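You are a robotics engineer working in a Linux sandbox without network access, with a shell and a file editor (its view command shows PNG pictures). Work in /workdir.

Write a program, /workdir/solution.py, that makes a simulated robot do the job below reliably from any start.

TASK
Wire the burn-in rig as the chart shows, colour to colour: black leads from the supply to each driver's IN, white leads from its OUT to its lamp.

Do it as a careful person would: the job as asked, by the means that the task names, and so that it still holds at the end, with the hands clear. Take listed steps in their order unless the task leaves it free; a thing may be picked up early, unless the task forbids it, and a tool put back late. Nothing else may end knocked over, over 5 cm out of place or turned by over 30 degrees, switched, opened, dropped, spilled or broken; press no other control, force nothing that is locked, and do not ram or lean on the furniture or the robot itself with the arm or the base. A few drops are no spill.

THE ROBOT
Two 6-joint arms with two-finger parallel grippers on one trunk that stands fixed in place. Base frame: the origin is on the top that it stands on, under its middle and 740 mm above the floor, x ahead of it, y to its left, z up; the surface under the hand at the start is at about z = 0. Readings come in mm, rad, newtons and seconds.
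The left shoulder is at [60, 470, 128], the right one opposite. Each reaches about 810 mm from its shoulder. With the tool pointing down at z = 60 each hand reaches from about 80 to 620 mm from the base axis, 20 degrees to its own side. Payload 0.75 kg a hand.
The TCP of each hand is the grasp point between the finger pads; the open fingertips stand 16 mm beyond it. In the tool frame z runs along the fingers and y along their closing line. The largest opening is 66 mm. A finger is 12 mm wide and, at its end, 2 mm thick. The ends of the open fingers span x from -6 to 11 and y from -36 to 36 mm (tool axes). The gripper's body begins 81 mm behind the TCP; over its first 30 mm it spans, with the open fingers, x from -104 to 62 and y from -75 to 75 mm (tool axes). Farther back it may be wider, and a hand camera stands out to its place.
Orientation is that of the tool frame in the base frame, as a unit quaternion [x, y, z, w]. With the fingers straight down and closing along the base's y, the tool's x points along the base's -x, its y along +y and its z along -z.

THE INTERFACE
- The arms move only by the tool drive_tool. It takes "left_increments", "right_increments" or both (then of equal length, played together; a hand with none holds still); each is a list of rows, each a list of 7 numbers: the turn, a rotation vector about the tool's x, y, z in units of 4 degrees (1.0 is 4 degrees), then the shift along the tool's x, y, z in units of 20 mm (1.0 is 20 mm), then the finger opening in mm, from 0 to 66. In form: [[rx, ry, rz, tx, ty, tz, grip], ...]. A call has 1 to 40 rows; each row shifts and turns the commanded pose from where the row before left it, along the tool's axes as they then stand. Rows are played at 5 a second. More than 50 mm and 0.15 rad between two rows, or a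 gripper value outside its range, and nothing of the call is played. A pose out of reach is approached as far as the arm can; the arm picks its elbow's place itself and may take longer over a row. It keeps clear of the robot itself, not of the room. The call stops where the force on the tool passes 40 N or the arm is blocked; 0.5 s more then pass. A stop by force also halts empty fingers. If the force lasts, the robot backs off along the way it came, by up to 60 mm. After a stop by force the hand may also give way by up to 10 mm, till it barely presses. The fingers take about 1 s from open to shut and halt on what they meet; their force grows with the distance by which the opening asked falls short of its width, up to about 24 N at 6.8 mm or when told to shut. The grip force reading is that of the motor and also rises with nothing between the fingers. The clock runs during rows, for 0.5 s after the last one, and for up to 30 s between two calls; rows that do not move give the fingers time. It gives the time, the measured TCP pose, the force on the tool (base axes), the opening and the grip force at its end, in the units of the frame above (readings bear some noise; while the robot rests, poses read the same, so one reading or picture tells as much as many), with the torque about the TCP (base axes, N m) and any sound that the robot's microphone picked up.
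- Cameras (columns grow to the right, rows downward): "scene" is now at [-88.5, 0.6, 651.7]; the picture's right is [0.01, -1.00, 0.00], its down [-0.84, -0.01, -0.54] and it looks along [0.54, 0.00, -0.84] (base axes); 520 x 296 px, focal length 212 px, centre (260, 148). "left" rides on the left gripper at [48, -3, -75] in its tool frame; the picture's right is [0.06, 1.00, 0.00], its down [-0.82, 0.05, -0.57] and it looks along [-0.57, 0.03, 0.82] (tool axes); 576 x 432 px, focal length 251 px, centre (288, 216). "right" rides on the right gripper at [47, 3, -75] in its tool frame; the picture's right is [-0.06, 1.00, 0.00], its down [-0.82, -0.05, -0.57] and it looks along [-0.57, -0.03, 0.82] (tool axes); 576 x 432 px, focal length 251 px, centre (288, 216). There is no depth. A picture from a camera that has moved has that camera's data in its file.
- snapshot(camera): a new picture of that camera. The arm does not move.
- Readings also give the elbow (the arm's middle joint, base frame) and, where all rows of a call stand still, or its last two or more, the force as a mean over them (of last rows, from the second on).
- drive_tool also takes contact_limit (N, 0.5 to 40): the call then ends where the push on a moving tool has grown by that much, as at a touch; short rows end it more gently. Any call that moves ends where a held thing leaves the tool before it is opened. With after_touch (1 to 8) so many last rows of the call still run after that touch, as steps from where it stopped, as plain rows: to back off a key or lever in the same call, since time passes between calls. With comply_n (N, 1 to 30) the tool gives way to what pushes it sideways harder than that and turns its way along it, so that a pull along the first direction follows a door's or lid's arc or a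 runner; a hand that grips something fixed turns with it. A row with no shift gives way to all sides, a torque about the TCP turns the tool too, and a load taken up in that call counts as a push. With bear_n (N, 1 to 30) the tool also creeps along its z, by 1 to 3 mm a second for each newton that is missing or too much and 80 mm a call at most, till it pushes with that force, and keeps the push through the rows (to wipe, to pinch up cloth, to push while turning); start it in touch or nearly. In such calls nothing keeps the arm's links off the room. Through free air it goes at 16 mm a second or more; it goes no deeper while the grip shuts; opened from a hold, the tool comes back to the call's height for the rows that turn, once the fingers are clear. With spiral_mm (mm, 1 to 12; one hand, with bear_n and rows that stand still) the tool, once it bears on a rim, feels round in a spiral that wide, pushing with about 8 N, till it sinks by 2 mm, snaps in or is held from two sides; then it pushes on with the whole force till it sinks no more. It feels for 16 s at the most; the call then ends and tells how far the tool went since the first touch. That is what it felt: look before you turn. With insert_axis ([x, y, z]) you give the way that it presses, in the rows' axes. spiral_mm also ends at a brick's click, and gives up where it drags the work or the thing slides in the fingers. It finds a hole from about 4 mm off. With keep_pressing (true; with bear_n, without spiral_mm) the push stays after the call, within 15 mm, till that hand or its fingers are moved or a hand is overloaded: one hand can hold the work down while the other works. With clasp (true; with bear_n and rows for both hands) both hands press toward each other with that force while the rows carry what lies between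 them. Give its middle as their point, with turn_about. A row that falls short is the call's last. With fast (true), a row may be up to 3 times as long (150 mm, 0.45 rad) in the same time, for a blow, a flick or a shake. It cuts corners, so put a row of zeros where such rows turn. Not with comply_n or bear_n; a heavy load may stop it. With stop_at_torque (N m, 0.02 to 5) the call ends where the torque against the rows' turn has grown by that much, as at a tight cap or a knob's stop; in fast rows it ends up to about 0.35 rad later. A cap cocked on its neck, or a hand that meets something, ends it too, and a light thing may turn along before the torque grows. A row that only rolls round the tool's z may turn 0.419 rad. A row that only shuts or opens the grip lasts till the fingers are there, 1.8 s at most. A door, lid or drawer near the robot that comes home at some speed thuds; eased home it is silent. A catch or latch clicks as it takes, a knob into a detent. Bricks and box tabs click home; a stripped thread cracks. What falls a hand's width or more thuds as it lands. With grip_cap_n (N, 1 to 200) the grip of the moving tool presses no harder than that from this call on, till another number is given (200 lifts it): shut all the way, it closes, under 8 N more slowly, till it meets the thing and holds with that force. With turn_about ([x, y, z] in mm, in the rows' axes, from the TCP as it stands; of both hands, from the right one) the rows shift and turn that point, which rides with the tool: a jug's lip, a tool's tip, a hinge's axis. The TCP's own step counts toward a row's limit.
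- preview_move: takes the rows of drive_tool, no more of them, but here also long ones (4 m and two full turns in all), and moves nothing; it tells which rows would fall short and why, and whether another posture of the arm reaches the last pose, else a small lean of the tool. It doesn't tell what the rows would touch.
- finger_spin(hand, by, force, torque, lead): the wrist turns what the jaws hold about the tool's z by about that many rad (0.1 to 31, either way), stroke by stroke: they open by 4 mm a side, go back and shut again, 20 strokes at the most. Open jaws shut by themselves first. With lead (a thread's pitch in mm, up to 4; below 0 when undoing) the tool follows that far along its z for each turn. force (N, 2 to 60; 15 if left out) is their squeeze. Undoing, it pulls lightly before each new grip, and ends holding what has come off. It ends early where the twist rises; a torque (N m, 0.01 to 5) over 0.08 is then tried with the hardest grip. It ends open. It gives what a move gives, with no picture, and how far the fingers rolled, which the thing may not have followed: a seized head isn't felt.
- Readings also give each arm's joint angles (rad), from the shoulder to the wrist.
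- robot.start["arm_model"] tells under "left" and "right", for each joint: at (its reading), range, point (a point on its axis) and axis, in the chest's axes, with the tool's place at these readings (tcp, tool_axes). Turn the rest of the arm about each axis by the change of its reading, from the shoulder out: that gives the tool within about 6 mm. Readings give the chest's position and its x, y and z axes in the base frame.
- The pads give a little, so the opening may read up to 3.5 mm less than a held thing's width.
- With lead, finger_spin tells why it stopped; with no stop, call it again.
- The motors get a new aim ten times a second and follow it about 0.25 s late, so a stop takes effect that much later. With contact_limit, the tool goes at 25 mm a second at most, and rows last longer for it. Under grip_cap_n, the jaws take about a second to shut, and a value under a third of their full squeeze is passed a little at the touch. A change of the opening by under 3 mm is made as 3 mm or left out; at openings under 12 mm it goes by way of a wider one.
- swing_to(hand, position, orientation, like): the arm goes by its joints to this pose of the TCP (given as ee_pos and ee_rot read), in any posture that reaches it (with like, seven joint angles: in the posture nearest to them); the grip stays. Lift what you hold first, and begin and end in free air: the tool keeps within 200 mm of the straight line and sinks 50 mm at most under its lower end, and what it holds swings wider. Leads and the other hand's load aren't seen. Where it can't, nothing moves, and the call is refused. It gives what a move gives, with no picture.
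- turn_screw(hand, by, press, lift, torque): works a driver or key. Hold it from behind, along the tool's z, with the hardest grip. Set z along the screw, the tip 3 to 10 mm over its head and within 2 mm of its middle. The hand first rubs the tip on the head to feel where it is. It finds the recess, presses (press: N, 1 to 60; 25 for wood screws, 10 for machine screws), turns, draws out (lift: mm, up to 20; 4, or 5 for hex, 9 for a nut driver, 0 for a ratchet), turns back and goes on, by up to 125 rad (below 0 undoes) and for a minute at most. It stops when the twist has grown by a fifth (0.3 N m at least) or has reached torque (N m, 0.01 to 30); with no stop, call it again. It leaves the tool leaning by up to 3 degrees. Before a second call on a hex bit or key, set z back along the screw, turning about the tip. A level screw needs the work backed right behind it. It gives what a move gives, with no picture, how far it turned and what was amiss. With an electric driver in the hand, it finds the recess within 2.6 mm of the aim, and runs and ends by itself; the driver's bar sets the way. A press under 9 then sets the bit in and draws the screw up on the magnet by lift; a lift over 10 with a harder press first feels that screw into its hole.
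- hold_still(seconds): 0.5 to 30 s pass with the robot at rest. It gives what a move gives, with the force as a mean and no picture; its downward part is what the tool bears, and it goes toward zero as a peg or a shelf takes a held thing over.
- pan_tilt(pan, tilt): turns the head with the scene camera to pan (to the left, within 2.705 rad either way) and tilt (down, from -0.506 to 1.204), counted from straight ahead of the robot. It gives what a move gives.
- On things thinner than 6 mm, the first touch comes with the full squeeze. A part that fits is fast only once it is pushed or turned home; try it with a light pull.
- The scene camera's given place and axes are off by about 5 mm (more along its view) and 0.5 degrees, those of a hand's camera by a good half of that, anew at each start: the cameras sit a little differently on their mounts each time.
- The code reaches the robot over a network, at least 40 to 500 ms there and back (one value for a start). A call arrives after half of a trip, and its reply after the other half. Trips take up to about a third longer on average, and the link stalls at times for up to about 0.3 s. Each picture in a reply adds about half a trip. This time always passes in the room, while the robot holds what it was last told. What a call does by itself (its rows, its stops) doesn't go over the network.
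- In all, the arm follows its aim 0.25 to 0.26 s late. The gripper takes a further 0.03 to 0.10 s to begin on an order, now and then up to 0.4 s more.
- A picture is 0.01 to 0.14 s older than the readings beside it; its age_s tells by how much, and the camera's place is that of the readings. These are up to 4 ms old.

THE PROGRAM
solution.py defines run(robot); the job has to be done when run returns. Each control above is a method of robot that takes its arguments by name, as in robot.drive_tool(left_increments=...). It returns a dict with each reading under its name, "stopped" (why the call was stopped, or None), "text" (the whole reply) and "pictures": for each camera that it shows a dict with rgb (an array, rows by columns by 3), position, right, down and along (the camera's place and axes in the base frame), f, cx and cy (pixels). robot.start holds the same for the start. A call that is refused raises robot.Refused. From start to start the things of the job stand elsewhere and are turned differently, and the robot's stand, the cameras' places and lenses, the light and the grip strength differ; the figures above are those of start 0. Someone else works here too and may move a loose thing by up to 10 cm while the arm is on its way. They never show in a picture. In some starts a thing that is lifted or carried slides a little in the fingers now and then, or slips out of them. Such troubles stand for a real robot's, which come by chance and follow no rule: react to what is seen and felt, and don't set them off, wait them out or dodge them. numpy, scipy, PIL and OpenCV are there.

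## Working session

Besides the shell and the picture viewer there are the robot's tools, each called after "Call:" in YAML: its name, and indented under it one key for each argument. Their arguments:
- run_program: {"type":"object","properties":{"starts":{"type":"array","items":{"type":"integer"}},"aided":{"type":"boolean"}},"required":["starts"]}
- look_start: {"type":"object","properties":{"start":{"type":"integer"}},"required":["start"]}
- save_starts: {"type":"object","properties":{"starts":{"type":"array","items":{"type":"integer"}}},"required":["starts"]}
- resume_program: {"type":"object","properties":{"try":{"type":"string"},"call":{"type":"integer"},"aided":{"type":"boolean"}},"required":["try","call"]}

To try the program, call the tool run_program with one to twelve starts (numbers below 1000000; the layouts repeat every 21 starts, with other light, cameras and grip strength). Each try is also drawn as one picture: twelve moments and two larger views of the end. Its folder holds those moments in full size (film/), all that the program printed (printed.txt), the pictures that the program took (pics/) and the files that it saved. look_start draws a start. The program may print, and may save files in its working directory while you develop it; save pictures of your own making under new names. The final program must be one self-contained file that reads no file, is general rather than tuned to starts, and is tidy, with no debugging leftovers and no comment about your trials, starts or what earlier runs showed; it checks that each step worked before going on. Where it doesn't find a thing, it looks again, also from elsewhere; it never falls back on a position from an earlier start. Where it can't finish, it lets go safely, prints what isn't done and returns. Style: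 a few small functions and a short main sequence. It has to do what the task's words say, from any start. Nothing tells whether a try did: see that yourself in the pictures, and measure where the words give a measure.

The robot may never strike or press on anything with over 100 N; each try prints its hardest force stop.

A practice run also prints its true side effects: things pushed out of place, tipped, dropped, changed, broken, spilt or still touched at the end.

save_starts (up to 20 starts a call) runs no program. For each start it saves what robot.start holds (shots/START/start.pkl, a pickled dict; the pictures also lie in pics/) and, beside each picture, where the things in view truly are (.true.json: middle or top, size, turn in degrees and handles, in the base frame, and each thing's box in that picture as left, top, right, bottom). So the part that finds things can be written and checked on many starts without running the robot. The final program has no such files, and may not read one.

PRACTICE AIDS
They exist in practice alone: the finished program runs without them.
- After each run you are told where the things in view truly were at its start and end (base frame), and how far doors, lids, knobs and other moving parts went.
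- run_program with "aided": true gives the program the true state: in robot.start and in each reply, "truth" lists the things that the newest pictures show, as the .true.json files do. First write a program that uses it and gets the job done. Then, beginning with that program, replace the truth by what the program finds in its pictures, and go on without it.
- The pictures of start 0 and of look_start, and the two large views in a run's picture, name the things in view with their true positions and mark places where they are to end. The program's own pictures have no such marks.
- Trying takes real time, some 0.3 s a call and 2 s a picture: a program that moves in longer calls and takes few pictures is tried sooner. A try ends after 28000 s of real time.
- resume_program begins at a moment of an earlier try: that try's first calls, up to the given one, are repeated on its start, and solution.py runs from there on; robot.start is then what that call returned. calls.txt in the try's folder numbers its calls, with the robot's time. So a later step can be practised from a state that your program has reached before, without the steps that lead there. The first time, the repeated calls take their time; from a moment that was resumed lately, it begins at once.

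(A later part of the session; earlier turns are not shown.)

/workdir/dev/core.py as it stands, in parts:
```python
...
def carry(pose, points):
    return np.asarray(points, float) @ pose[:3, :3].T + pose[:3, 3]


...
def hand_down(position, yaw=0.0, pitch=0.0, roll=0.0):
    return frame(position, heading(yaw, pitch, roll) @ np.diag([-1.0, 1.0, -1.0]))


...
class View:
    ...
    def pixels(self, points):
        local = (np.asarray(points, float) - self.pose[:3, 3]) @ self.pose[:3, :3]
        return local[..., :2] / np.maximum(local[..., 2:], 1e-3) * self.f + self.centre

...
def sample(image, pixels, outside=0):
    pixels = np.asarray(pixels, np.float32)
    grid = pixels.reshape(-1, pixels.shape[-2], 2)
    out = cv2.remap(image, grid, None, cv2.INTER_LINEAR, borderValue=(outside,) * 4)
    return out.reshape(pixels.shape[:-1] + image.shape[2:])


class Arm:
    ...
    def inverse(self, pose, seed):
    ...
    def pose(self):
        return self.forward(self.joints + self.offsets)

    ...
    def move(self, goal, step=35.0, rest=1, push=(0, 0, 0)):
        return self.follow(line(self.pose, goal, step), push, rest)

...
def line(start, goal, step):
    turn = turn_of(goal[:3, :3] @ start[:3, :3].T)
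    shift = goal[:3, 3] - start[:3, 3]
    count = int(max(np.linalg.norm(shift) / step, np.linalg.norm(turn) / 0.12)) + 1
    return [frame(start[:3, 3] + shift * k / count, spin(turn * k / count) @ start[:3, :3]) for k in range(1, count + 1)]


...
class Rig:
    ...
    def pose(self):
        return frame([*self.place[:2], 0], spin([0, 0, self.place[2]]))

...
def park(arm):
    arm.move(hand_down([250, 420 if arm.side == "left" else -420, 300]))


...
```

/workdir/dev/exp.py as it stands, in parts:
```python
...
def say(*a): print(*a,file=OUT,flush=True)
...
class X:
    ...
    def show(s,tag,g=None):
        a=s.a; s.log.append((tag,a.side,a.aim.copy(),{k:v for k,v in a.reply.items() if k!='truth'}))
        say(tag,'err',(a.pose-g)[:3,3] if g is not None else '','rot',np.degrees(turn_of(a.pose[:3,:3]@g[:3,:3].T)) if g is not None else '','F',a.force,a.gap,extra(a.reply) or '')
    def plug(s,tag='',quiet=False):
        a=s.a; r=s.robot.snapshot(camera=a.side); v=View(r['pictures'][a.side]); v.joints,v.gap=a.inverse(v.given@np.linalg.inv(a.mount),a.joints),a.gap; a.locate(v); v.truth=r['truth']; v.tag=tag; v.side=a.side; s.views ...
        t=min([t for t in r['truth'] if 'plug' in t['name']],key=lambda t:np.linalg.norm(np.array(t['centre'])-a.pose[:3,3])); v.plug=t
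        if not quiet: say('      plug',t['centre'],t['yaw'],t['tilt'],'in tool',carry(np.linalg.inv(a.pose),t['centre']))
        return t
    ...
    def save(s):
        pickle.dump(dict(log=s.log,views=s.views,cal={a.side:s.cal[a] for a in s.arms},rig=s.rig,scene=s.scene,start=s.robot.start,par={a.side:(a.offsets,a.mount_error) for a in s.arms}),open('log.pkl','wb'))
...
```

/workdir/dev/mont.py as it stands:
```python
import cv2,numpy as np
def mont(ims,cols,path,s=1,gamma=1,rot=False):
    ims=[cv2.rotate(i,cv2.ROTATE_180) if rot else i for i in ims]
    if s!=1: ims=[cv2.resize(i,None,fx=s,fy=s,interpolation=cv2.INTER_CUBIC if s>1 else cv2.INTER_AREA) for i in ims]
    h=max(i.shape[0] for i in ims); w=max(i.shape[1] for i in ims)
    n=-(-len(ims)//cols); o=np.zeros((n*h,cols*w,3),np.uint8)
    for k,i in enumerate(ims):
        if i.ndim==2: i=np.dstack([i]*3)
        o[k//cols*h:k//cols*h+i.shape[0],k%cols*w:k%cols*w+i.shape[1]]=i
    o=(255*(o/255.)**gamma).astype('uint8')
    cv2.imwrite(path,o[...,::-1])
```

Call:
run_program:
  starts: [0,2,3,4,6,8,9,12,16,18]
  aided: true

```text
start 0: the program crashed; ended at 88 s after 54 calls; force stops 0; side effects: none; picture: runs/013_start0/film.png
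truly, at the start (base frame, mm): black lead middle [369.0, 313.0, 3.0]; round plug middle [366.0, 469.0, 6.0], turned 0.0 degrees; round plug middle [368.0, 156.0, 6.0], turned -180.0 degrees; black lead middle [337.0, -60.0, 3.0]; round plug middle [381.0, 89.0, 6.0], turned -17.0 degrees; round plug middle [289.0, -209.0, 6.0], turned 163.0 degrees; black lead middle [315.0, 214.0, 3.0]; round plug middle [347.0, 367.0, 6.0], turned -12.0 degrees; round plug middle [281.0, 61.0, 6.0], turned 168.0 degrees; black lead middle [395.0, -129.0, 3.0]; round plug middle [394.0, 27.0, 6.0], turned 0.0 degrees; round plug middle [393.0, -285.0, 6.0], turned 180.0 degrees; white lead middle [80.0, 152.0, 3.0]; flat plug middle [39.0, 333.0, 6.0], turned 12.0 degrees; flat plug middle [115.0, -31.0, 6.0], turned -167.0 degrees; white lead middle [142.0, -76.0, 4.0]
truly, at the end (base frame, mm): black lead middle [369.0, 313.0, 3.0]; round plug middle [366.0, 469.0, 6.0], turned 0.0 degrees; round plug middle [368.0, 156.0, 6.0], turned -180.0 degrees; black lead middle [337.0, -60.0, 3.0]; round plug middle [381.0, 89.0, 6.0], turned -17.0 degrees; round plug middle [289.0, -209.0, 6.0], turned 163.0 degrees; black lead middle [315.0, 214.0, 3.0]; round plug middle [347.0, 367.0, 6.0], turned -12.0 degrees; round plug middle [281.0, 61.0, 6.0], turned 168.0 degrees; black lead middle [395.0, -129.0, 3.0]; round plug middle [394.0, 27.0, 6.0], turned 0.0 degrees; round plug middle [393.0, -285.0, 6.0], turned 180.0 degrees; white lead middle [80.0, 152.0, 3.0]; flat plug middle [39.0, 333.0, 6.0], turned 12.0 degrees; flat plug middle [115.0, -31.0, 6.0], turned -167.0 degrees; white lead middle [142.0, -76.0, 4.0]
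calibration (np.float64(0.11137610050570856), 56) [418.8  47.1  -0. ]
Traceback (most recent call last):
  File "solution.py", line 8, in run
    a.move(hand_down([225,sg*y,180],-90*sg,-10),rest=3); s.show('sweep'); s.plug('sweep',True)
    ~~~~~~^^^^^^^^^^^^^^^^^^^^^^^^^^^^^^^^^^^^^^^^^^^^^
  File "/workdir/dev/core.py", line 172, in move
    return self.follow(line(self.pose, goal, step), push, rest)
           ~~~~~~~~~~~^^^^^^^^^^^^^^^^^^^^^^^^^^^^^^^^^^^^^^^^^
  File "/workdir/dev/core.py", line 164, in follow
    raise ValueError("out of reach")
ValueError: out of reach

start 2: the program crashed; ended at 84 s after 54 calls; force stops 0; side effects: none; picture: runs/013_start2/film.png
truly, at the start (base frame, mm): black lead middle [292.0, 149.0, 3.0]; round plug middle [279.0, 303.0, 6.0], turned -4.0 degrees; round plug middle [292.0, -6.0, 6.0], turned 175.0 degrees; black lead middle [377.0, -303.0, 4.0]; round plug middle [335.0, -152.0, 6.0], turned 15.0 degrees; round plug middle [408.0, -456.0, 6.0], turned -174.0 degrees; black lead middle [393.0, 133.0, 3.0]; round plug middle [388.0, 290.0, 6.0], turned 1.0 degrees; round plug middle [395.0, -23.0, 6.0], turned -179.0 degrees; black lead middle [364.0, -239.0, 3.0]; round plug middle [382.0, -84.0, 6.0], turned -4.0 degrees; round plug middle [353.0, -395.0, 6.0], turned 179.0 degrees; white lead middle [282.0, 251.0, 4.0]; flat plug middle [250.0, 74.0, 6.0], turned -168.0 degrees; white lead middle [215.0, -359.0, 3.0]; flat plug middle [257.0, -178.0, 6.0], turned -13.0 degrees
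truly, at the end (base frame, mm): black lead middle [292.0, 149.0, 3.0]; round plug middle [279.0, 303.0, 6.0], turned -4.0 degrees; round plug middle [292.0, -6.0, 6.0], turned 175.0 degrees; black lead middle [377.0, -303.0, 4.0]; round plug middle [335.0, -152.0, 6.0], turned 15.0 degrees; round plug middle [408.0, -456.0, 6.0], turned -174.0 degrees; black lead middle [393.0, 133.0, 3.0]; round plug middle [388.0, 290.0, 6.0], turned 1.0 degrees; round plug middle [395.0, -23.0, 6.0], turned -179.0 degrees; black lead middle [364.0, -239.0, 3.0]; round plug middle [382.0, -84.0, 6.0], turned -4.0 degrees; round plug middle [353.0, -395.0, 6.0], turned 179.0 degrees; white lead middle [282.0, 251.0, 4.0]; flat plug middle [333.0, 428.0, 6.0], turned -11.0 degrees; flat plug middle [250.0, 74.0, 6.0], turned -168.0 degrees; white lead middle [215.0, -359.0, 3.0]
calibration (np.float64(0.09954804335337997), 60) [423.5 -46.9   0. ]
Traceback (most recent call last):
  File "solution.py", line 8, in run
    a.move(hand_down([225,sg*y,180],-90*sg,-10),rest=3); s.show('sweep'); s.plug('sweep',True)
    ~~~~~~^^^^^^^^^^^^^^^^^^^^^^^^^^^^^^^^^^^^^^^^^^^^^
  File "/workdir/dev/core.py", line 172, in move
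    return self.follow(line(self.pose, goal, step), push, rest)
           ~~~~~~~~~~~^^^^^^^^^^^^^^^^^^^^^^^^^^^^^^^^^^^^^^^^^
  File "/workdir/dev/core.py", line 164, in follow
    raise ValueError("out of reach")
ValueError: out of reach

start 3: the program crashed; ended at 84 s after 54 calls; force stops 0; side effects: none; picture: runs/013_start3/film.png
truly, at the start (base frame, mm): black lead middle [331.0, 177.0, 3.0]; round plug middle [282.0, 326.0, 6.0], turned 18.0 degrees; round plug middle [378.0, 28.0, 6.0], turned -162.0 degrees; black lead middle [371.0, -197.0, 3.0]; round plug middle [360.0, -41.0, 6.0], turned 4.0 degrees; round plug middle [379.0, -353.0, 6.0], turned -176.0 degrees; black lead middle [366.0, 314.0, 4.0]; round plug middle [390.0, 467.0, 6.0], turned -3.0 degrees; round plug middle [317.0, 167.0, 6.0], turned 162.0 degrees; black lead middle [314.0, -150.0, 3.0]; round plug middle [318.0, 6.0, 6.0], turned -2.0 degrees; round plug middle [308.0, -306.0, 6.0], turned 178.0 degrees; white lead middle [176.0, 256.0, 3.0]; flat plug middle [193.0, 441.0, 6.0], turned -6.0 degrees; flat plug middle [155.0, 71.0, 6.0], turned 174.0 degrees; white lead middle [196.0, -128.0, 3.0]
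truly, at the end (base frame, mm): black lead middle [331.0, 177.0, 3.0]; round plug middle [282.0, 326.0, 6.0], turned 18.0 degrees; round plug middle [378.0, 28.0, 6.0], turned -162.0 degrees; black lead middle [371.0, -197.0, 3.0]; round plug middle [360.0, -41.0, 6.0], turned 4.0 degrees; round plug middle [379.0, -353.0, 6.0], turned -176.0 degrees; black lead middle [366.0, 314.0, 4.0]; round plug middle [390.0, 467.0, 6.0], turned -3.0 degrees; round plug middle [317.0, 167.0, 6.0], turned 162.0 degrees; black lead middle [314.0, -150.0, 3.0]; round plug middle [318.0, 6.0, 6.0], turned -2.0 degrees; round plug middle [308.0, -306.0, 6.0], turned 178.0 degrees; white lead middle [176.0, 256.0, 3.0]; flat plug middle [193.0, 441.0, 6.0], turned -6.0 degrees; flat plug middle [155.0, 71.0, 6.0], turned 174.0 degrees; white lead middle [196.0, -128.0, 3.0]
calibration (np.float64(0.2420833229785444), 61) [415.7  53.7   0. ]
Traceback (most recent call last):
  File "solution.py", line 8, in run
    a.move(hand_down([225,sg*y,180],-90*sg,-10),rest=3); s.show('sweep'); s.plug('sweep',True)
    ~~~~~~^^^^^^^^^^^^^^^^^^^^^^^^^^^^^^^^^^^^^^^^^^^^^
  File "/workdir/dev/core.py", line 172, in move
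    return self.follow(line(self.pose, goal, step), push, rest)
           ~~~~~~~~~~~^^^^^^^^^^^^^^^^^^^^^^^^^^^^^^^^^^^^^^^^^
  File "/workdir/dev/core.py", line 164, in follow
    raise ValueError("out of reach")
ValueError: out of reach

start 4: the program crashed; ended at 99 s after 54 calls; force stops 0; side effects: none; picture: runs/013_start4/film.png
truly, at the start (base frame, mm): black lead middle [291.0, 121.0, 3.0]; round plug middle [255.0, 273.0, 6.0], turned 13.0 degrees; round plug middle [325.0, -31.0, 6.0], turned -167.0 degrees; black lead middle [227.0, -232.0, 3.0]; round plug middle [224.0, -76.0, 6.0], turned 0.0 degrees; round plug middle [226.0, -388.0, 6.0], turned -180.0 degrees; black lead middle [310.0, 281.0, 3.0]; round plug middle [308.0, 125.0, 6.0], turned 179.0 degrees; black lead middle [321.0, -276.0, 3.0]; round plug middle [340.0, -121.0, 6.0], turned -8.0 degrees; round plug middle [299.0, -431.0, 6.0], turned 172.0 degrees; white lead middle [185.0, 305.0, 3.0]; flat plug middle [208.0, 490.0, 6.0], turned -8.0 degrees; flat plug middle [159.0, 121.0, 6.0], turned 172.0 degrees; white lead middle [271.0, -338.0, 3.0]; flat plug middle [255.0, -153.0, 6.0], turned 4.0 degrees
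truly, at the end (base frame, mm): black lead middle [291.0, 121.0, 3.0]; round plug middle [255.0, 273.0, 6.0], turned 13.0 degrees; round plug middle [325.0, -31.0, 6.0], turned -167.0 degrees; black lead middle [227.0, -232.0, 3.0]; round plug middle [224.0, -76.0, 6.0], turned 0.0 degrees; round plug middle [226.0, -388.0, 6.0], turned -180.0 degrees; black lead middle [310.0, 281.0, 3.0]; round plug middle [311.0, 438.0, 6.0], turned -1.0 degrees; round plug middle [308.0, 125.0, 6.0], turned 179.0 degrees; black lead middle [321.0, -276.0, 3.0]; round plug middle [340.0, -121.0, 6.0], turned -8.0 degrees; round plug middle [299.0, -431.0, 6.0], turned 172.0 degrees; white lead middle [185.0, 305.0, 3.0]; flat plug middle [208.0, 490.0, 6.0], turned -8.0 degrees; flat plug middle [159.0, 121.0, 6.0], turned 172.0 degrees; white lead middle [271.0, -338.0, 3.0]
calibration (np.float64(0.1075037232320426), 67) [373.6   2.6   0. ]
Traceback (most recent call last):
  File "solution.py", line 8, in run
    a.move(hand_down([225,sg*y,180],-90*sg,-10),rest=3); s.show('sweep'); s.plug('sweep',True)
    ~~~~~~^^^^^^^^^^^^^^^^^^^^^^^^^^^^^^^^^^^^^^^^^^^^^
  File "/workdir/dev/core.py", line 172, in move
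    return self.follow(line(self.pose, goal, step), push, rest)
           ~~~~~~~~~~~^^^^^^^^^^^^^^^^^^^^^^^^^^^^^^^^^^^^^^^^^
  File "/workdir/dev/core.py", line 164, in follow
    raise ValueError("out of reach")
ValueError: out of reach

start 6: the program crashed; ended at 108 s after 54 calls; force stops 0; side effects: none; picture: runs/013_start6/film.png
truly, at the start (base frame, mm): black lead middle [404.0, 152.0, 3.0]; round plug middle [396.0, 308.0, 6.0], turned 2.0 degrees; round plug middle [410.0, -4.0, 6.0], turned -178.0 degrees; black lead middle [255.0, -226.0, 3.0]; round plug middle [275.0, -73.0, 6.0], turned 4.0 degrees; round plug middle [215.0, -376.0, 6.0], turned 172.0 degrees; black lead middle [316.0, 167.0, 3.0]; round plug middle [330.0, 323.0, 6.0], turned -6.0 degrees; round plug middle [299.0, 12.0, 6.0], turned 174.0 degrees; black lead middle [367.0, -287.0, 3.0]; round plug middle [327.0, -136.0, 6.0], turned 14.0 degrees; round plug middle [405.0, -439.0, 6.0], turned -166.0 degrees; white lead middle [100.0, 115.0, 3.0]; flat plug middle [43.0, 292.0, 6.0], turned 17.0 degrees; flat plug middle [153.0, -64.0, 6.0], turned -163.0 degrees; white lead middle [189.0, -335.0, 3.0]
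truly, at the end (base frame, mm): black lead middle [404.0, 152.0, 3.0]; round plug middle [410.0, -4.0, 6.0], turned -178.0 degrees; black lead middle [255.0, -226.0, 3.0]; round plug middle [275.0, -73.0, 6.0], turned 4.0 degrees; round plug middle [215.0, -376.0, 6.0], turned 172.0 degrees; black lead middle [316.0, 167.0, 3.0]; round plug middle [330.0, 323.0, 6.0], turned -6.0 degrees; round plug middle [299.0, 12.0, 6.0], turned 174.0 degrees; black lead middle [367.0, -287.0, 3.0]; round plug middle [327.0, -136.0, 6.0], turned 14.0 degrees; round plug middle [405.0, -439.0, 6.0], turned -166.0 degrees; white lead middle [100.0, 115.0, 3.0]; flat plug middle [43.0, 292.0, 6.0], turned 17.0 degrees; flat plug middle [153.0, -64.0, 6.0], turned -163.0 degrees; white lead middle [189.0, -335.0, 3.0]; flat plug middle [199.0, -149.0, 6.0], turned -4.0 degrees
calibration (np.float64(0.14061382427172475), 64) [421.2 -45.7   0. ]
Traceback (most recent call last):
  File "solution.py", line 8, in run
    a.move(hand_down([225,sg*y,180],-90*sg,-10),rest=3); s.show('sweep'); s.plug('sweep',True)
    ~~~~~~^^^^^^^^^^^^^^^^^^^^^^^^^^^^^^^^^^^^^^^^^^^^^
  File "/workdir/dev/core.py", line 172, in move
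    return self.follow(line(self.pose, goal, step), push, rest)
           ~~~~~~~~~~~^^^^^^^^^^^^^^^^^^^^^^^^^^^^^^^^^^^^^^^^^
  File "/workdir/dev/core.py", line 164, in follow
    raise ValueError("out of reach")
ValueError: out of reach

start 8: the program crashed; ended at 83 s after 54 calls; force stops 0; side effects: none; picture: runs/013_start8/film.png
truly, at the start (base frame, mm): black lead middle [385.0, 254.0, 3.0]; round plug middle [387.0, 410.0, 6.0], turned -1.0 degrees; round plug middle [381.0, 98.0, 6.0], turned 179.0 degrees; black lead middle [185.0, -62.0, 3.0]; round plug middle [151.0, 91.0, 6.0], turned 12.0 degrees; round plug middle [216.0, -215.0, 6.0], turned -168.0 degrees; black lead middle [342.0, 321.0, 3.0]; round plug middle [357.0, 477.0, 6.0], turned -6.0 degrees; round plug middle [325.0, 166.0, 6.0], turned 174.0 degrees; black lead middle [326.0, -76.0, 3.0]; round plug middle [343.0, 80.0, 6.0], turned -6.0 degrees; round plug middle [305.0, -231.0, 6.0], turned 173.0 degrees; white lead middle [302.0, 270.0, 3.0]; flat plug middle [314.0, 455.0, 6.0], turned -4.0 degrees; flat plug middle [287.0, 84.0, 6.0], turned 176.0 degrees; white lead middle [248.0, -251.0, 3.0]
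truly, at the end (base frame, mm): black lead middle [385.0, 254.0, 3.0]; round plug middle [387.0, 410.0, 6.0], turned -1.0 degrees; round plug middle [381.0, 98.0, 6.0], turned 179.0 degrees; black lead middle [185.0, -62.0, 3.0]; round plug middle [151.0, 91.0, 6.0], turned 12.0 degrees; round plug middle [216.0, -215.0, 6.0], turned -168.0 degrees; black lead middle [342.0, 321.0, 3.0]; round plug middle [357.0, 477.0, 6.0], turned -6.0 degrees; round plug middle [325.0, 166.0, 6.0], turned 174.0 degrees; black lead middle [326.0, -76.0, 3.0]; round plug middle [343.0, 80.0, 6.0], turned -6.0 degrees; round plug middle [305.0, -231.0, 6.0], turned 173.0 degrees; white lead middle [302.0, 270.0, 3.0]; flat plug middle [314.0, 455.0, 6.0], turned -4.0 degrees; flat plug middle [287.0, 84.0, 6.0], turned 176.0 degrees; white lead middle [248.0, -251.0, 3.0]
calibration (np.float64(0.13712723214786138), 61) [424.9  51.9   0. ]
Traceback (most recent call last):
  File "solution.py", line 8, in run
    a.move(hand_down([225,sg*y,180],-90*sg,-10),rest=3); s.show('sweep'); s.plug('sweep',True)
    ~~~~~~^^^^^^^^^^^^^^^^^^^^^^^^^^^^^^^^^^^^^^^^^^^^^
  File "/workdir/dev/core.py", line 172, in move
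    return self.follow(line(self.pose, goal, step), push, rest)
           ~~~~~~~~~~~^^^^^^^^^^^^^^^^^^^^^^^^^^^^^^^^^^^^^^^^^
  File "/workdir/dev/core.py", line 164, in follow
    raise ValueError("out of reach")
ValueError: out of reach

start 9: the program crashed; ended at 92 s after 54 calls; force stops 0; side effects: none; picture: runs/013_start9/film.png
truly, at the start (base frame, mm): black lead middle [394.0, 320.0, 3.0]; round plug middle [405.0, 476.0, 6.0], turned -5.0 degrees; round plug middle [380.0, 165.0, 6.0], turned 175.0 degrees; black lead middle [335.0, -198.0, 4.0]; round plug middle [388.0, -57.0, 6.0], turned -1.0 degrees; round plug middle [268.0, -335.0, 6.0], turned 168.0 degrees; black lead middle [279.0, 228.0, 3.0]; round plug middle [255.0, 383.0, 6.0], turned 10.0 degrees; round plug middle [299.0, 73.0, 6.0], turned -172.0 degrees; black lead middle [336.0, -94.0, 3.0]; round plug middle [355.0, 58.0, 6.0], turned -20.0 degrees; round plug middle [353.0, -248.0, 7.0], turned -170.0 degrees; white lead middle [147.0, 197.0, 3.0]; flat plug middle [184.0, 379.0, 6.0], turned -12.0 degrees; flat plug middle [106.0, 15.0, 6.0], turned 168.0 degrees; white lead middle [289.0, -242.0, 3.0]
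truly, at the end (base frame, mm): black lead middle [394.0, 320.0, 3.0]; round plug middle [405.0, 476.0, 6.0], turned -5.0 degrees; round plug middle [380.0, 165.0, 6.0], turned 175.0 degrees; black lead middle [335.0, -198.0, 4.0]; round plug middle [388.0, -57.0, 6.0], turned -1.0 degrees; round plug middle [268.0, -335.0, 6.0], turned 168.0 degrees; black lead middle [279.0, 228.0, 3.0]; round plug middle [255.0, 383.0, 6.0], turned 10.0 degrees; round plug middle [299.0, 73.0, 6.0], turned -172.0 degrees; black lead middle [336.0, -94.0, 3.0]; round plug middle [355.0, 58.0, 6.0], turned -20.0 degrees; round plug middle [353.0, -248.0, 7.0], turned -170.0 degrees; white lead middle [147.0, 197.0, 3.0]; flat plug middle [184.0, 379.0, 6.0], turned -12.0 degrees; flat plug middle [106.0, 15.0, 6.0], turned 168.0 degrees; white lead middle [289.0, -242.0, 3.0]
calibration (np.float64(0.19533718190584182), 61) [414.1  46.6  -0. ]
Traceback (most recent call last):
  File "solution.py", line 8, in run
    a.move(hand_down([225,sg*y,180],-90*sg,-10),rest=3); s.show('sweep'); s.plug('sweep',True)
    ~~~~~~^^^^^^^^^^^^^^^^^^^^^^^^^^^^^^^^^^^^^^^^^^^^^
  File "/workdir/dev/core.py", line 172, in move
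    return self.follow(line(self.pose, goal, step), push, rest)
           ~~~~~~~~~~~^^^^^^^^^^^^^^^^^^^^^^^^^^^^^^^^^^^^^^^^^
  File "/workdir/dev/core.py", line 164, in follow
    raise ValueError("out of reach")
ValueError: out of reach

start 12: the program crashed; ended at 98 s after 54 calls; force stops 0; side effects: none; picture: runs/013_start12/film.png
truly, at the start (base frame, mm): black lead middle [400.0, 157.0, 3.0]; round plug middle [388.0, 313.0, 6.0], turned 4.0 degrees; round plug middle [412.0, 1.0, 6.0], turned -176.0 degrees; black lead middle [323.0, -89.0, 3.0]; round plug middle [274.0, 59.0, 6.0], turned 15.0 degrees; round plug middle [374.0, -237.0, 6.0], turned -163.0 degrees; black lead middle [399.0, 305.0, 3.0]; round plug middle [384.0, 461.0, 6.0], turned 5.0 degrees; round plug middle [412.0, 150.0, 6.0], turned -175.0 degrees; black lead middle [324.0, -209.0, 5.0]; round plug middle [356.0, -57.0, 6.0], turned -6.0 degrees; round plug middle [279.0, -358.0, 6.0], turned 168.0 degrees; white lead middle [183.0, 333.0, 3.0]; flat plug middle [200.0, 518.0, 6.0], turned -6.0 degrees; flat plug middle [163.0, 148.0, 6.0], turned 174.0 degrees; white lead middle [161.0, -113.0, 3.0]
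truly, at the end (base frame, mm): black lead middle [400.0, 157.0, 3.0]; round plug middle [388.0, 313.0, 6.0], turned 4.0 degrees; round plug middle [412.0, 1.0, 6.0], turned -176.0 degrees; black lead middle [323.0, -89.0, 3.0]; round plug middle [274.0, 59.0, 6.0], turned 15.0 degrees; round plug middle [374.0, -237.0, 6.0], turned -163.0 degrees; black lead middle [399.0, 305.0, 3.0]; round plug middle [384.0, 461.0, 6.0], turned 5.0 degrees; round plug middle [412.0, 150.0, 6.0], turned -175.0 degrees; black lead middle [324.0, -209.0, 5.0]; round plug middle [356.0, -57.0, 6.0], turned -6.0 degrees; round plug middle [279.0, -358.0, 6.0], turned 168.0 degrees; white lead middle [183.0, 333.0, 3.0]; flat plug middle [200.0, 518.0, 6.0], turned -6.0 degrees; flat plug middle [163.0, 148.0, 6.0], turned 174.0 degrees; white lead middle [161.0, -113.0, 3.0]
calibration (np.float64(0.13634108033495806), 70) [414.7  49.4   0. ]
Traceback (most recent call last):
  File "solution.py", line 8, in run
    a.move(hand_down([225,sg*y,180],-90*sg,-10),rest=3); s.show('sweep'); s.plug('sweep',True)
    ~~~~~~^^^^^^^^^^^^^^^^^^^^^^^^^^^^^^^^^^^^^^^^^^^^^
  File "/workdir/dev/core.py", line 172, in move
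    return self.follow(line(self.pose, goal, step), push, rest)
           ~~~~~~~~~~~^^^^^^^^^^^^^^^^^^^^^^^^^^^^^^^^^^^^^^^^^
  File "/workdir/dev/core.py", line 164, in follow
    raise ValueError("out of reach")
ValueError: out of reach

start 16: the program crashed; ended at 88 s after 54 calls; force stops 0; side effects: none; picture: runs/013_start16/film.png
truly, at the start (base frame, mm): black lead middle [336.0, 196.0, 4.0]; round plug middle [284.0, 343.0, 6.0], turned 11.0 degrees; round plug middle [400.0, 54.0, 6.0], turned -157.0 degrees; black lead middle [371.0, -181.0, 3.0]; round plug middle [386.0, -25.0, 6.0], turned -5.0 degrees; round plug middle [366.0, -336.0, 8.0], turned -172.0 degrees; black lead middle [360.0, 169.0, 3.0]; round plug middle [367.0, 319.0, 6.0], turned 15.0 degrees; round plug middle [341.0, 18.0, 6.0], turned -172.0 degrees; black lead middle [338.0, -294.0, 3.0]; round plug middle [365.0, -141.0, 6.0], turned -13.0 degrees; round plug middle [336.0, -450.0, 7.0], turned -174.0 degrees; white lead middle [146.0, 198.0, 3.0]; flat plug middle [188.0, 375.0, 6.0], turned -2.0 degrees; flat plug middle [106.0, 21.0, 6.0], turned -175.0 degrees; white lead middle [258.0, -217.0, 3.0]
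truly, at the end (base frame, mm): black lead middle [336.0, 196.0, 4.0]; round plug middle [284.0, 343.0, 6.0], turned 11.0 degrees; round plug middle [400.0, 54.0, 6.0], turned -157.0 degrees; black lead middle [371.0, -181.0, 3.0]; round plug middle [386.0, -25.0, 6.0], turned -5.0 degrees; round plug middle [366.0, -336.0, 8.0], turned -172.0 degrees; black lead middle [360.0, 169.0, 3.0]; round plug middle [367.0, 319.0, 6.0], turned 15.0 degrees; round plug middle [341.0, 18.0, 6.0], turned -172.0 degrees; black lead middle [338.0, -294.0, 3.0]; round plug middle [365.0, -141.0, 6.0], turned -13.0 degrees; round plug middle [336.0, -450.0, 7.0], turned -174.0 degrees; white lead middle [146.0, 198.0, 3.0]; flat plug middle [188.0, 375.0, 6.0], turned -2.0 degrees; flat plug middle [106.0, 21.0, 6.0], turned -175.0 degrees; white lead middle [258.0, -217.0, 3.0]
calibration (np.float64(0.10108133305578804), 65) [414.2 -50.2  -0. ]
Traceback (most recent call last):
  File "solution.py", line 8, in run
    a.move(hand_down([225,sg*y,180],-90*sg,-10),rest=3); s.show('sweep'); s.plug('sweep',True)
    ~~~~~~^^^^^^^^^^^^^^^^^^^^^^^^^^^^^^^^^^^^^^^^^^^^^
  File "/workdir/dev/core.py", line 172, in move
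    return self.follow(line(self.pose, goal, step), push, rest)
           ~~~~~~~~~~~^^^^^^^^^^^^^^^^^^^^^^^^^^^^^^^^^^^^^^^^^
  File "/workdir/dev/core.py", line 164, in follow
    raise ValueError("out of reach")
ValueError: out of reach

start 18: the program crashed; ended at 95 s after 54 calls; force stops 0; side effects: none; picture: runs/013_start18/film.png
truly, at the start (base frame, mm): black lead middle [334.0, 228.0, 3.0]; round plug middle [290.0, 377.0, 6.0], turned 7.0 degrees; round plug middle [377.0, 79.0, 6.0], turned -169.0 degrees; black lead middle [365.0, -235.0, 4.0]; round plug middle [364.0, -81.0, 6.0], turned -8.0 degrees; round plug middle [346.0, -387.0, 6.0], turned 162.0 degrees; black lead middle [306.0, 197.0, 4.0]; round plug middle [338.0, 349.0, 6.0], turned -19.0 degrees; round plug middle [290.0, 42.0, 6.0], turned 175.0 degrees; black lead middle [361.0, -151.0, 3.0]; round plug middle [401.0, -2.0, 6.0], turned -5.0 degrees; round plug middle [326.0, -301.0, 6.0], turned -180.0 degrees; white lead middle [187.0, 317.0, 3.0]; flat plug middle [185.0, 503.0, 6.0], turned 0.0 degrees; flat plug middle [185.0, 131.0, 6.0], turned 180.0 degrees; white lead middle [215.0, -254.0, 3.0]
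truly, at the end (base frame, mm): black lead middle [334.0, 228.0, 3.0]; round plug middle [290.0, 377.0, 6.0], turned 7.0 degrees; round plug middle [377.0, 79.0, 6.0], turned -169.0 degrees; black lead middle [365.0, -235.0, 4.0]; round plug middle [364.0, -81.0, 6.0], turned -8.0 degrees; round plug middle [346.0, -387.0, 6.0], turned 162.0 degrees; black lead middle [306.0, 197.0, 4.0]; round plug middle [338.0, 349.0, 6.0], turned -19.0 degrees; round plug middle [290.0, 42.0, 6.0], turned 175.0 degrees; black lead middle [361.0, -151.0, 3.0]; round plug middle [401.0, -2.0, 6.0], turned -5.0 degrees; round plug middle [326.0, -301.0, 6.0], turned -180.0 degrees; white lead middle [187.0, 317.0, 3.0]; flat plug middle [185.0, 503.0, 6.0], turned 0.0 degrees; flat plug middle [185.0, 131.0, 6.0], turned 180.0 degrees; white lead middle [215.0, -254.0, 3.0]
calibration (np.float64(0.14742015300549838), 54) [420.7  49.5  -0. ]
Traceback (most recent call last):
  File "solution.py", line 8, in run
    a.move(hand_down([225,sg*y,180],-90*sg,-10),rest=3); s.show('sweep'); s.plug('sweep',True)
    ~~~~~~^^^^^^^^^^^^^^^^^^^^^^^^^^^^^^^^^^^^^^^^^^^^^
  File "/workdir/dev/core.py", line 172, in move
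    return self.follow(line(self.pose, goal, step), push, rest)
           ~~~~~~~~~~~^^^^^^^^^^^^^^^^^^^^^^^^^^^^^^^^^^^^^^^^^
  File "/workdir/dev/core.py", line 164, in follow
    raise ValueError("out of reach")
ValueError: out of reach
```

```bash
cd /workdir; cat > dev/t.py <<'E'
import pickle,sys,json,glob; sys.path.insert(0,'dev')
from core import *
np.set_printoptions(precision=2,suppress=True,linewidth=200)
class R: start=pickle.load(open('shots/0/start.pkl','rb'))
for side,sg in (('left',1),('right',-1)):
  a=Arm(R,side)
  for y,pitch in ((540,-10),(420,-10),(300,-10),(180,-10),(60,-10),(20,-10),(-30,-10),(-30,0),(-40,5)):
    q=a.joints
    for g in line(a.pose,hand_down([225,sg*y,180],-90*sg,pitch),40):
        q=a.inverse(g,q)
        if q is None: break
    print(side,y,pitch,q)
E
python3 dev/t.py; tail -3 runs/013_start0/detail.txt; wc -l runs/013_start0/detail.txt
```

```text
left 540 -10 [-0.21 -0.63  2.3  -0.17  1.44 -1.76]
left 420 -10 [ 0.47 -0.57  2.26 -0.16  1.53 -1.08]
left 300 -10 [ 0.89 -0.3   2.06 -0.11  1.52 -0.67]
left 180 -10 [ 1.1   0.03  1.71 -0.08  1.56 -0.46]
left 60 -10 [ 1.22  0.41  1.17 -0.06  1.73 -0.36]
left 20 -10 [ 1.24  0.58  0.89 -0.06  1.84 -0.34]
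left -30 -10 None
left -30 0 [ 1.25  0.66  0.74 -0.    1.74 -0.32]
left -40 5 [ 1.25  0.62  0.82  0.03  1.63 -0.32]
right 540 -10 [-0.21 -0.63  2.3  -0.17  1.44 -1.76]
right 420 -10 [ 0.47 -0.57  2.26 -0.16  1.53 -1.09]
right 300 -10 [ 0.89 -0.3   2.06 -0.11  1.52 -0.67]
right 180 -10 [ 1.1   0.03  1.71 -0.08  1.56 -0.46]
right 60 -10 [ 1.22  0.41  1.17 -0.06  1.73 -0.36]
right 20 -10 [ 1.24  0.58  0.89 -0.06  1.84 -0.34]
right -30 -10 None
right -30 0 [ 1.25  0.66  0.74 -0.    1.74 -0.32]
right -40 5 [ 1.25  0.62  0.82  0.03  1.63 -0.32]
sweep err  rot  F [-4.   5.2 -2.5] 65.9 
sweep err  rot  F [-3.2  8.3 -3.9] 65.9 
sweep err  rot  F [-4.  12.3 -5. ] 65.9 
5 runs/013_start0/detail.txt
```

```bash
cd /workdir; cat > solution.py <<'E'
import sys; sys.path.insert(0,'/workdir/dev')
from exp import *
def run(robot):
    s=X(robot)
    for a,sg in zip(s.arms,(1,-1)):
        s.a=a
        for y,p in ((540,-10),(435,-10),(330,-10),(225,-10),(120,-10),(30,-3)):
            a.move(hand_down([225,sg*y,180],-90*sg,p),rest=3); s.show('sweep'); s.plug('sweep',True)
        a.move(hand_down([250,sg*100,150],-90*sg))
        P=[t for v in s.views for t in v.truth if 'plug' in t['name'] and 20<sg*t['centre'][1]<250 and 120<t['centre'][0]<400]
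        P=list({tuple(t['centre']):t for t in P if abs((t['yaw']+90+90*sg+180)%360-180)<40}.values())
        for t in P[:3]:
            a.grip=40
            try:
                for z in (110,60):
                    a.move(hand_down([*t['centre'][:2],z],(t['yaw']+270)%360-180),rest=3); s.plug('hover%d'%z,True)
                a.move(hand_down([*t['centre'][:2],110],(t['yaw']+270)%360-180))
            except ValueError: say('no reach')
        a.grip=66; a.move(hand_down([250,sg*200,200],0)); park(a)
    L,R=s.arms
    if robot.start['left_ee_pos'][0]==359.1:
        L.grip=22; R.move(hand_down([250,-200,200],90)); R.move(hand_down([250,-100,130],90,40))
        for yaw in (0,-90):
            L.move(hand_down([250,70,80],yaw),rest=4); s.a=R; s.plug('side',True); s.views[-1].other=L.pose
        park(L); R.move(hand_down([250,-200,200],90)); park(R)
    s.save()
E
```

```text
(no output)
```

Call:
run_program:
  starts: [0]
  aided: true

```text
start 0: the program ran to its end; ended at 156 s after 93 calls; force stops 0; side effects: none; picture: runs/014_start0/film.png
truly, at the start (base frame, mm): black lead middle [369.0, 313.0, 3.0]; round plug middle [366.0, 469.0, 6.0], turned 0.0 degrees; round plug middle [368.0, 156.0, 6.0], turned -180.0 degrees; black lead middle [337.0, -60.0, 3.0]; round plug middle [381.0, 89.0, 6.0], turned -17.0 degrees; round plug middle [289.0, -209.0, 6.0], turned 163.0 degrees; black lead middle [315.0, 214.0, 3.0]; round plug middle [347.0, 367.0, 6.0], turned -12.0 degrees; round plug middle [281.0, 61.0, 6.0], turned 168.0 degrees; black lead middle [395.0, -129.0, 3.0]; round plug middle [394.0, 27.0, 6.0], turned 0.0 degrees; round plug middle [393.0, -285.0, 6.0], turned 180.0 degrees; white lead middle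 [80.0, 152.0, 3.0]; flat plug middle [39.0, 333.0, 6.0], turned 12.0 degrees; flat plug middle [115.0, -31.0, 6.0], turned -167.0 degrees; white lead middle [142.0, -76.0, 4.0]
truly, at the end (base frame, mm): black lead middle [369.0, 313.0, 3.0]; round plug middle [366.0, 469.0, 6.0], turned 0.0 degrees; round plug middle [368.0, 156.0, 6.0], turned -180.0 degrees; black lead middle [337.0, -60.0, 3.0]; round plug middle [381.0, 89.0, 6.0], turned -17.0 degrees; round plug middle [289.0, -209.0, 6.0], turned 163.0 degrees; black lead middle [315.0, 214.0, 3.0]; round plug middle [347.0, 367.0, 6.0], turned -12.0 degrees; round plug middle [281.0, 61.0, 6.0], turned 168.0 degrees; black lead middle [395.0, -129.0, 3.0]; round plug middle [394.0, 27.0, 6.0], turned 0.0 degrees; round plug middle [393.0, -285.0, 6.0], turned 180.0 degrees; white lead middle [80.0, 152.0, 3.0]; flat plug middle [39.0, 333.0, 6.0], turned 12.0 degrees; flat plug middle [115.0, -31.0, 6.0], turned -167.0 degrees; white lead middle [142.0, -76.0, 4.0]
calibration (np.float64(0.10930260445711326), 57) [419.2  47.5   0. ]
```

```bash
cd /workdir; cat > dev/t.py <<'E'
import pickle,sys; sys.path.insert(0,'dev')
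from core import *
from mont import *
L=pickle.load(open('runs/014_start0/log.pkl','rb'))
V=[v for v in L['views'] if v.tag=='sweep']
S=[v for v in L['views'] if v.tag=='side']
ims=[]
for v in S:
    # rectify on the plane through the other hand's TCP facing the camera
    T=v.other; ax=0 if abs(T[0,0])>.5 else 1
    u,w=np.meshgrid(np.arange(-90,120,.4),np.arange(-110,30,.4))
    P=np.zeros(u.shape+(3,)); P[...,ax]=u; P[...,2]=w
    if ax==0: P[...,1]=-12*np.sign((T[:3,:3].T@(T[:3,3]-v.pose[:3,3]))[1])
    im=sample(v.rgb,v.pixels(carry(T,P))).copy()
    for k in range(-80,120,10): im[:,int((k+90)/.4)][::4]=(255,0,0) if k else (0,255,0)
    for k in range(-110,30,10): im[int((k+110)/.4)][::4]=(255,0,0) if k else (0,255,0)
    ims.append(im)
mont(ims+[cv2.rotate(v.rgb,1) for v in S+[V[0],V[3]]],3,'dev/m0.png',1.1,0.6)
E
python3 dev/t.py
```

```text
(no output)
```

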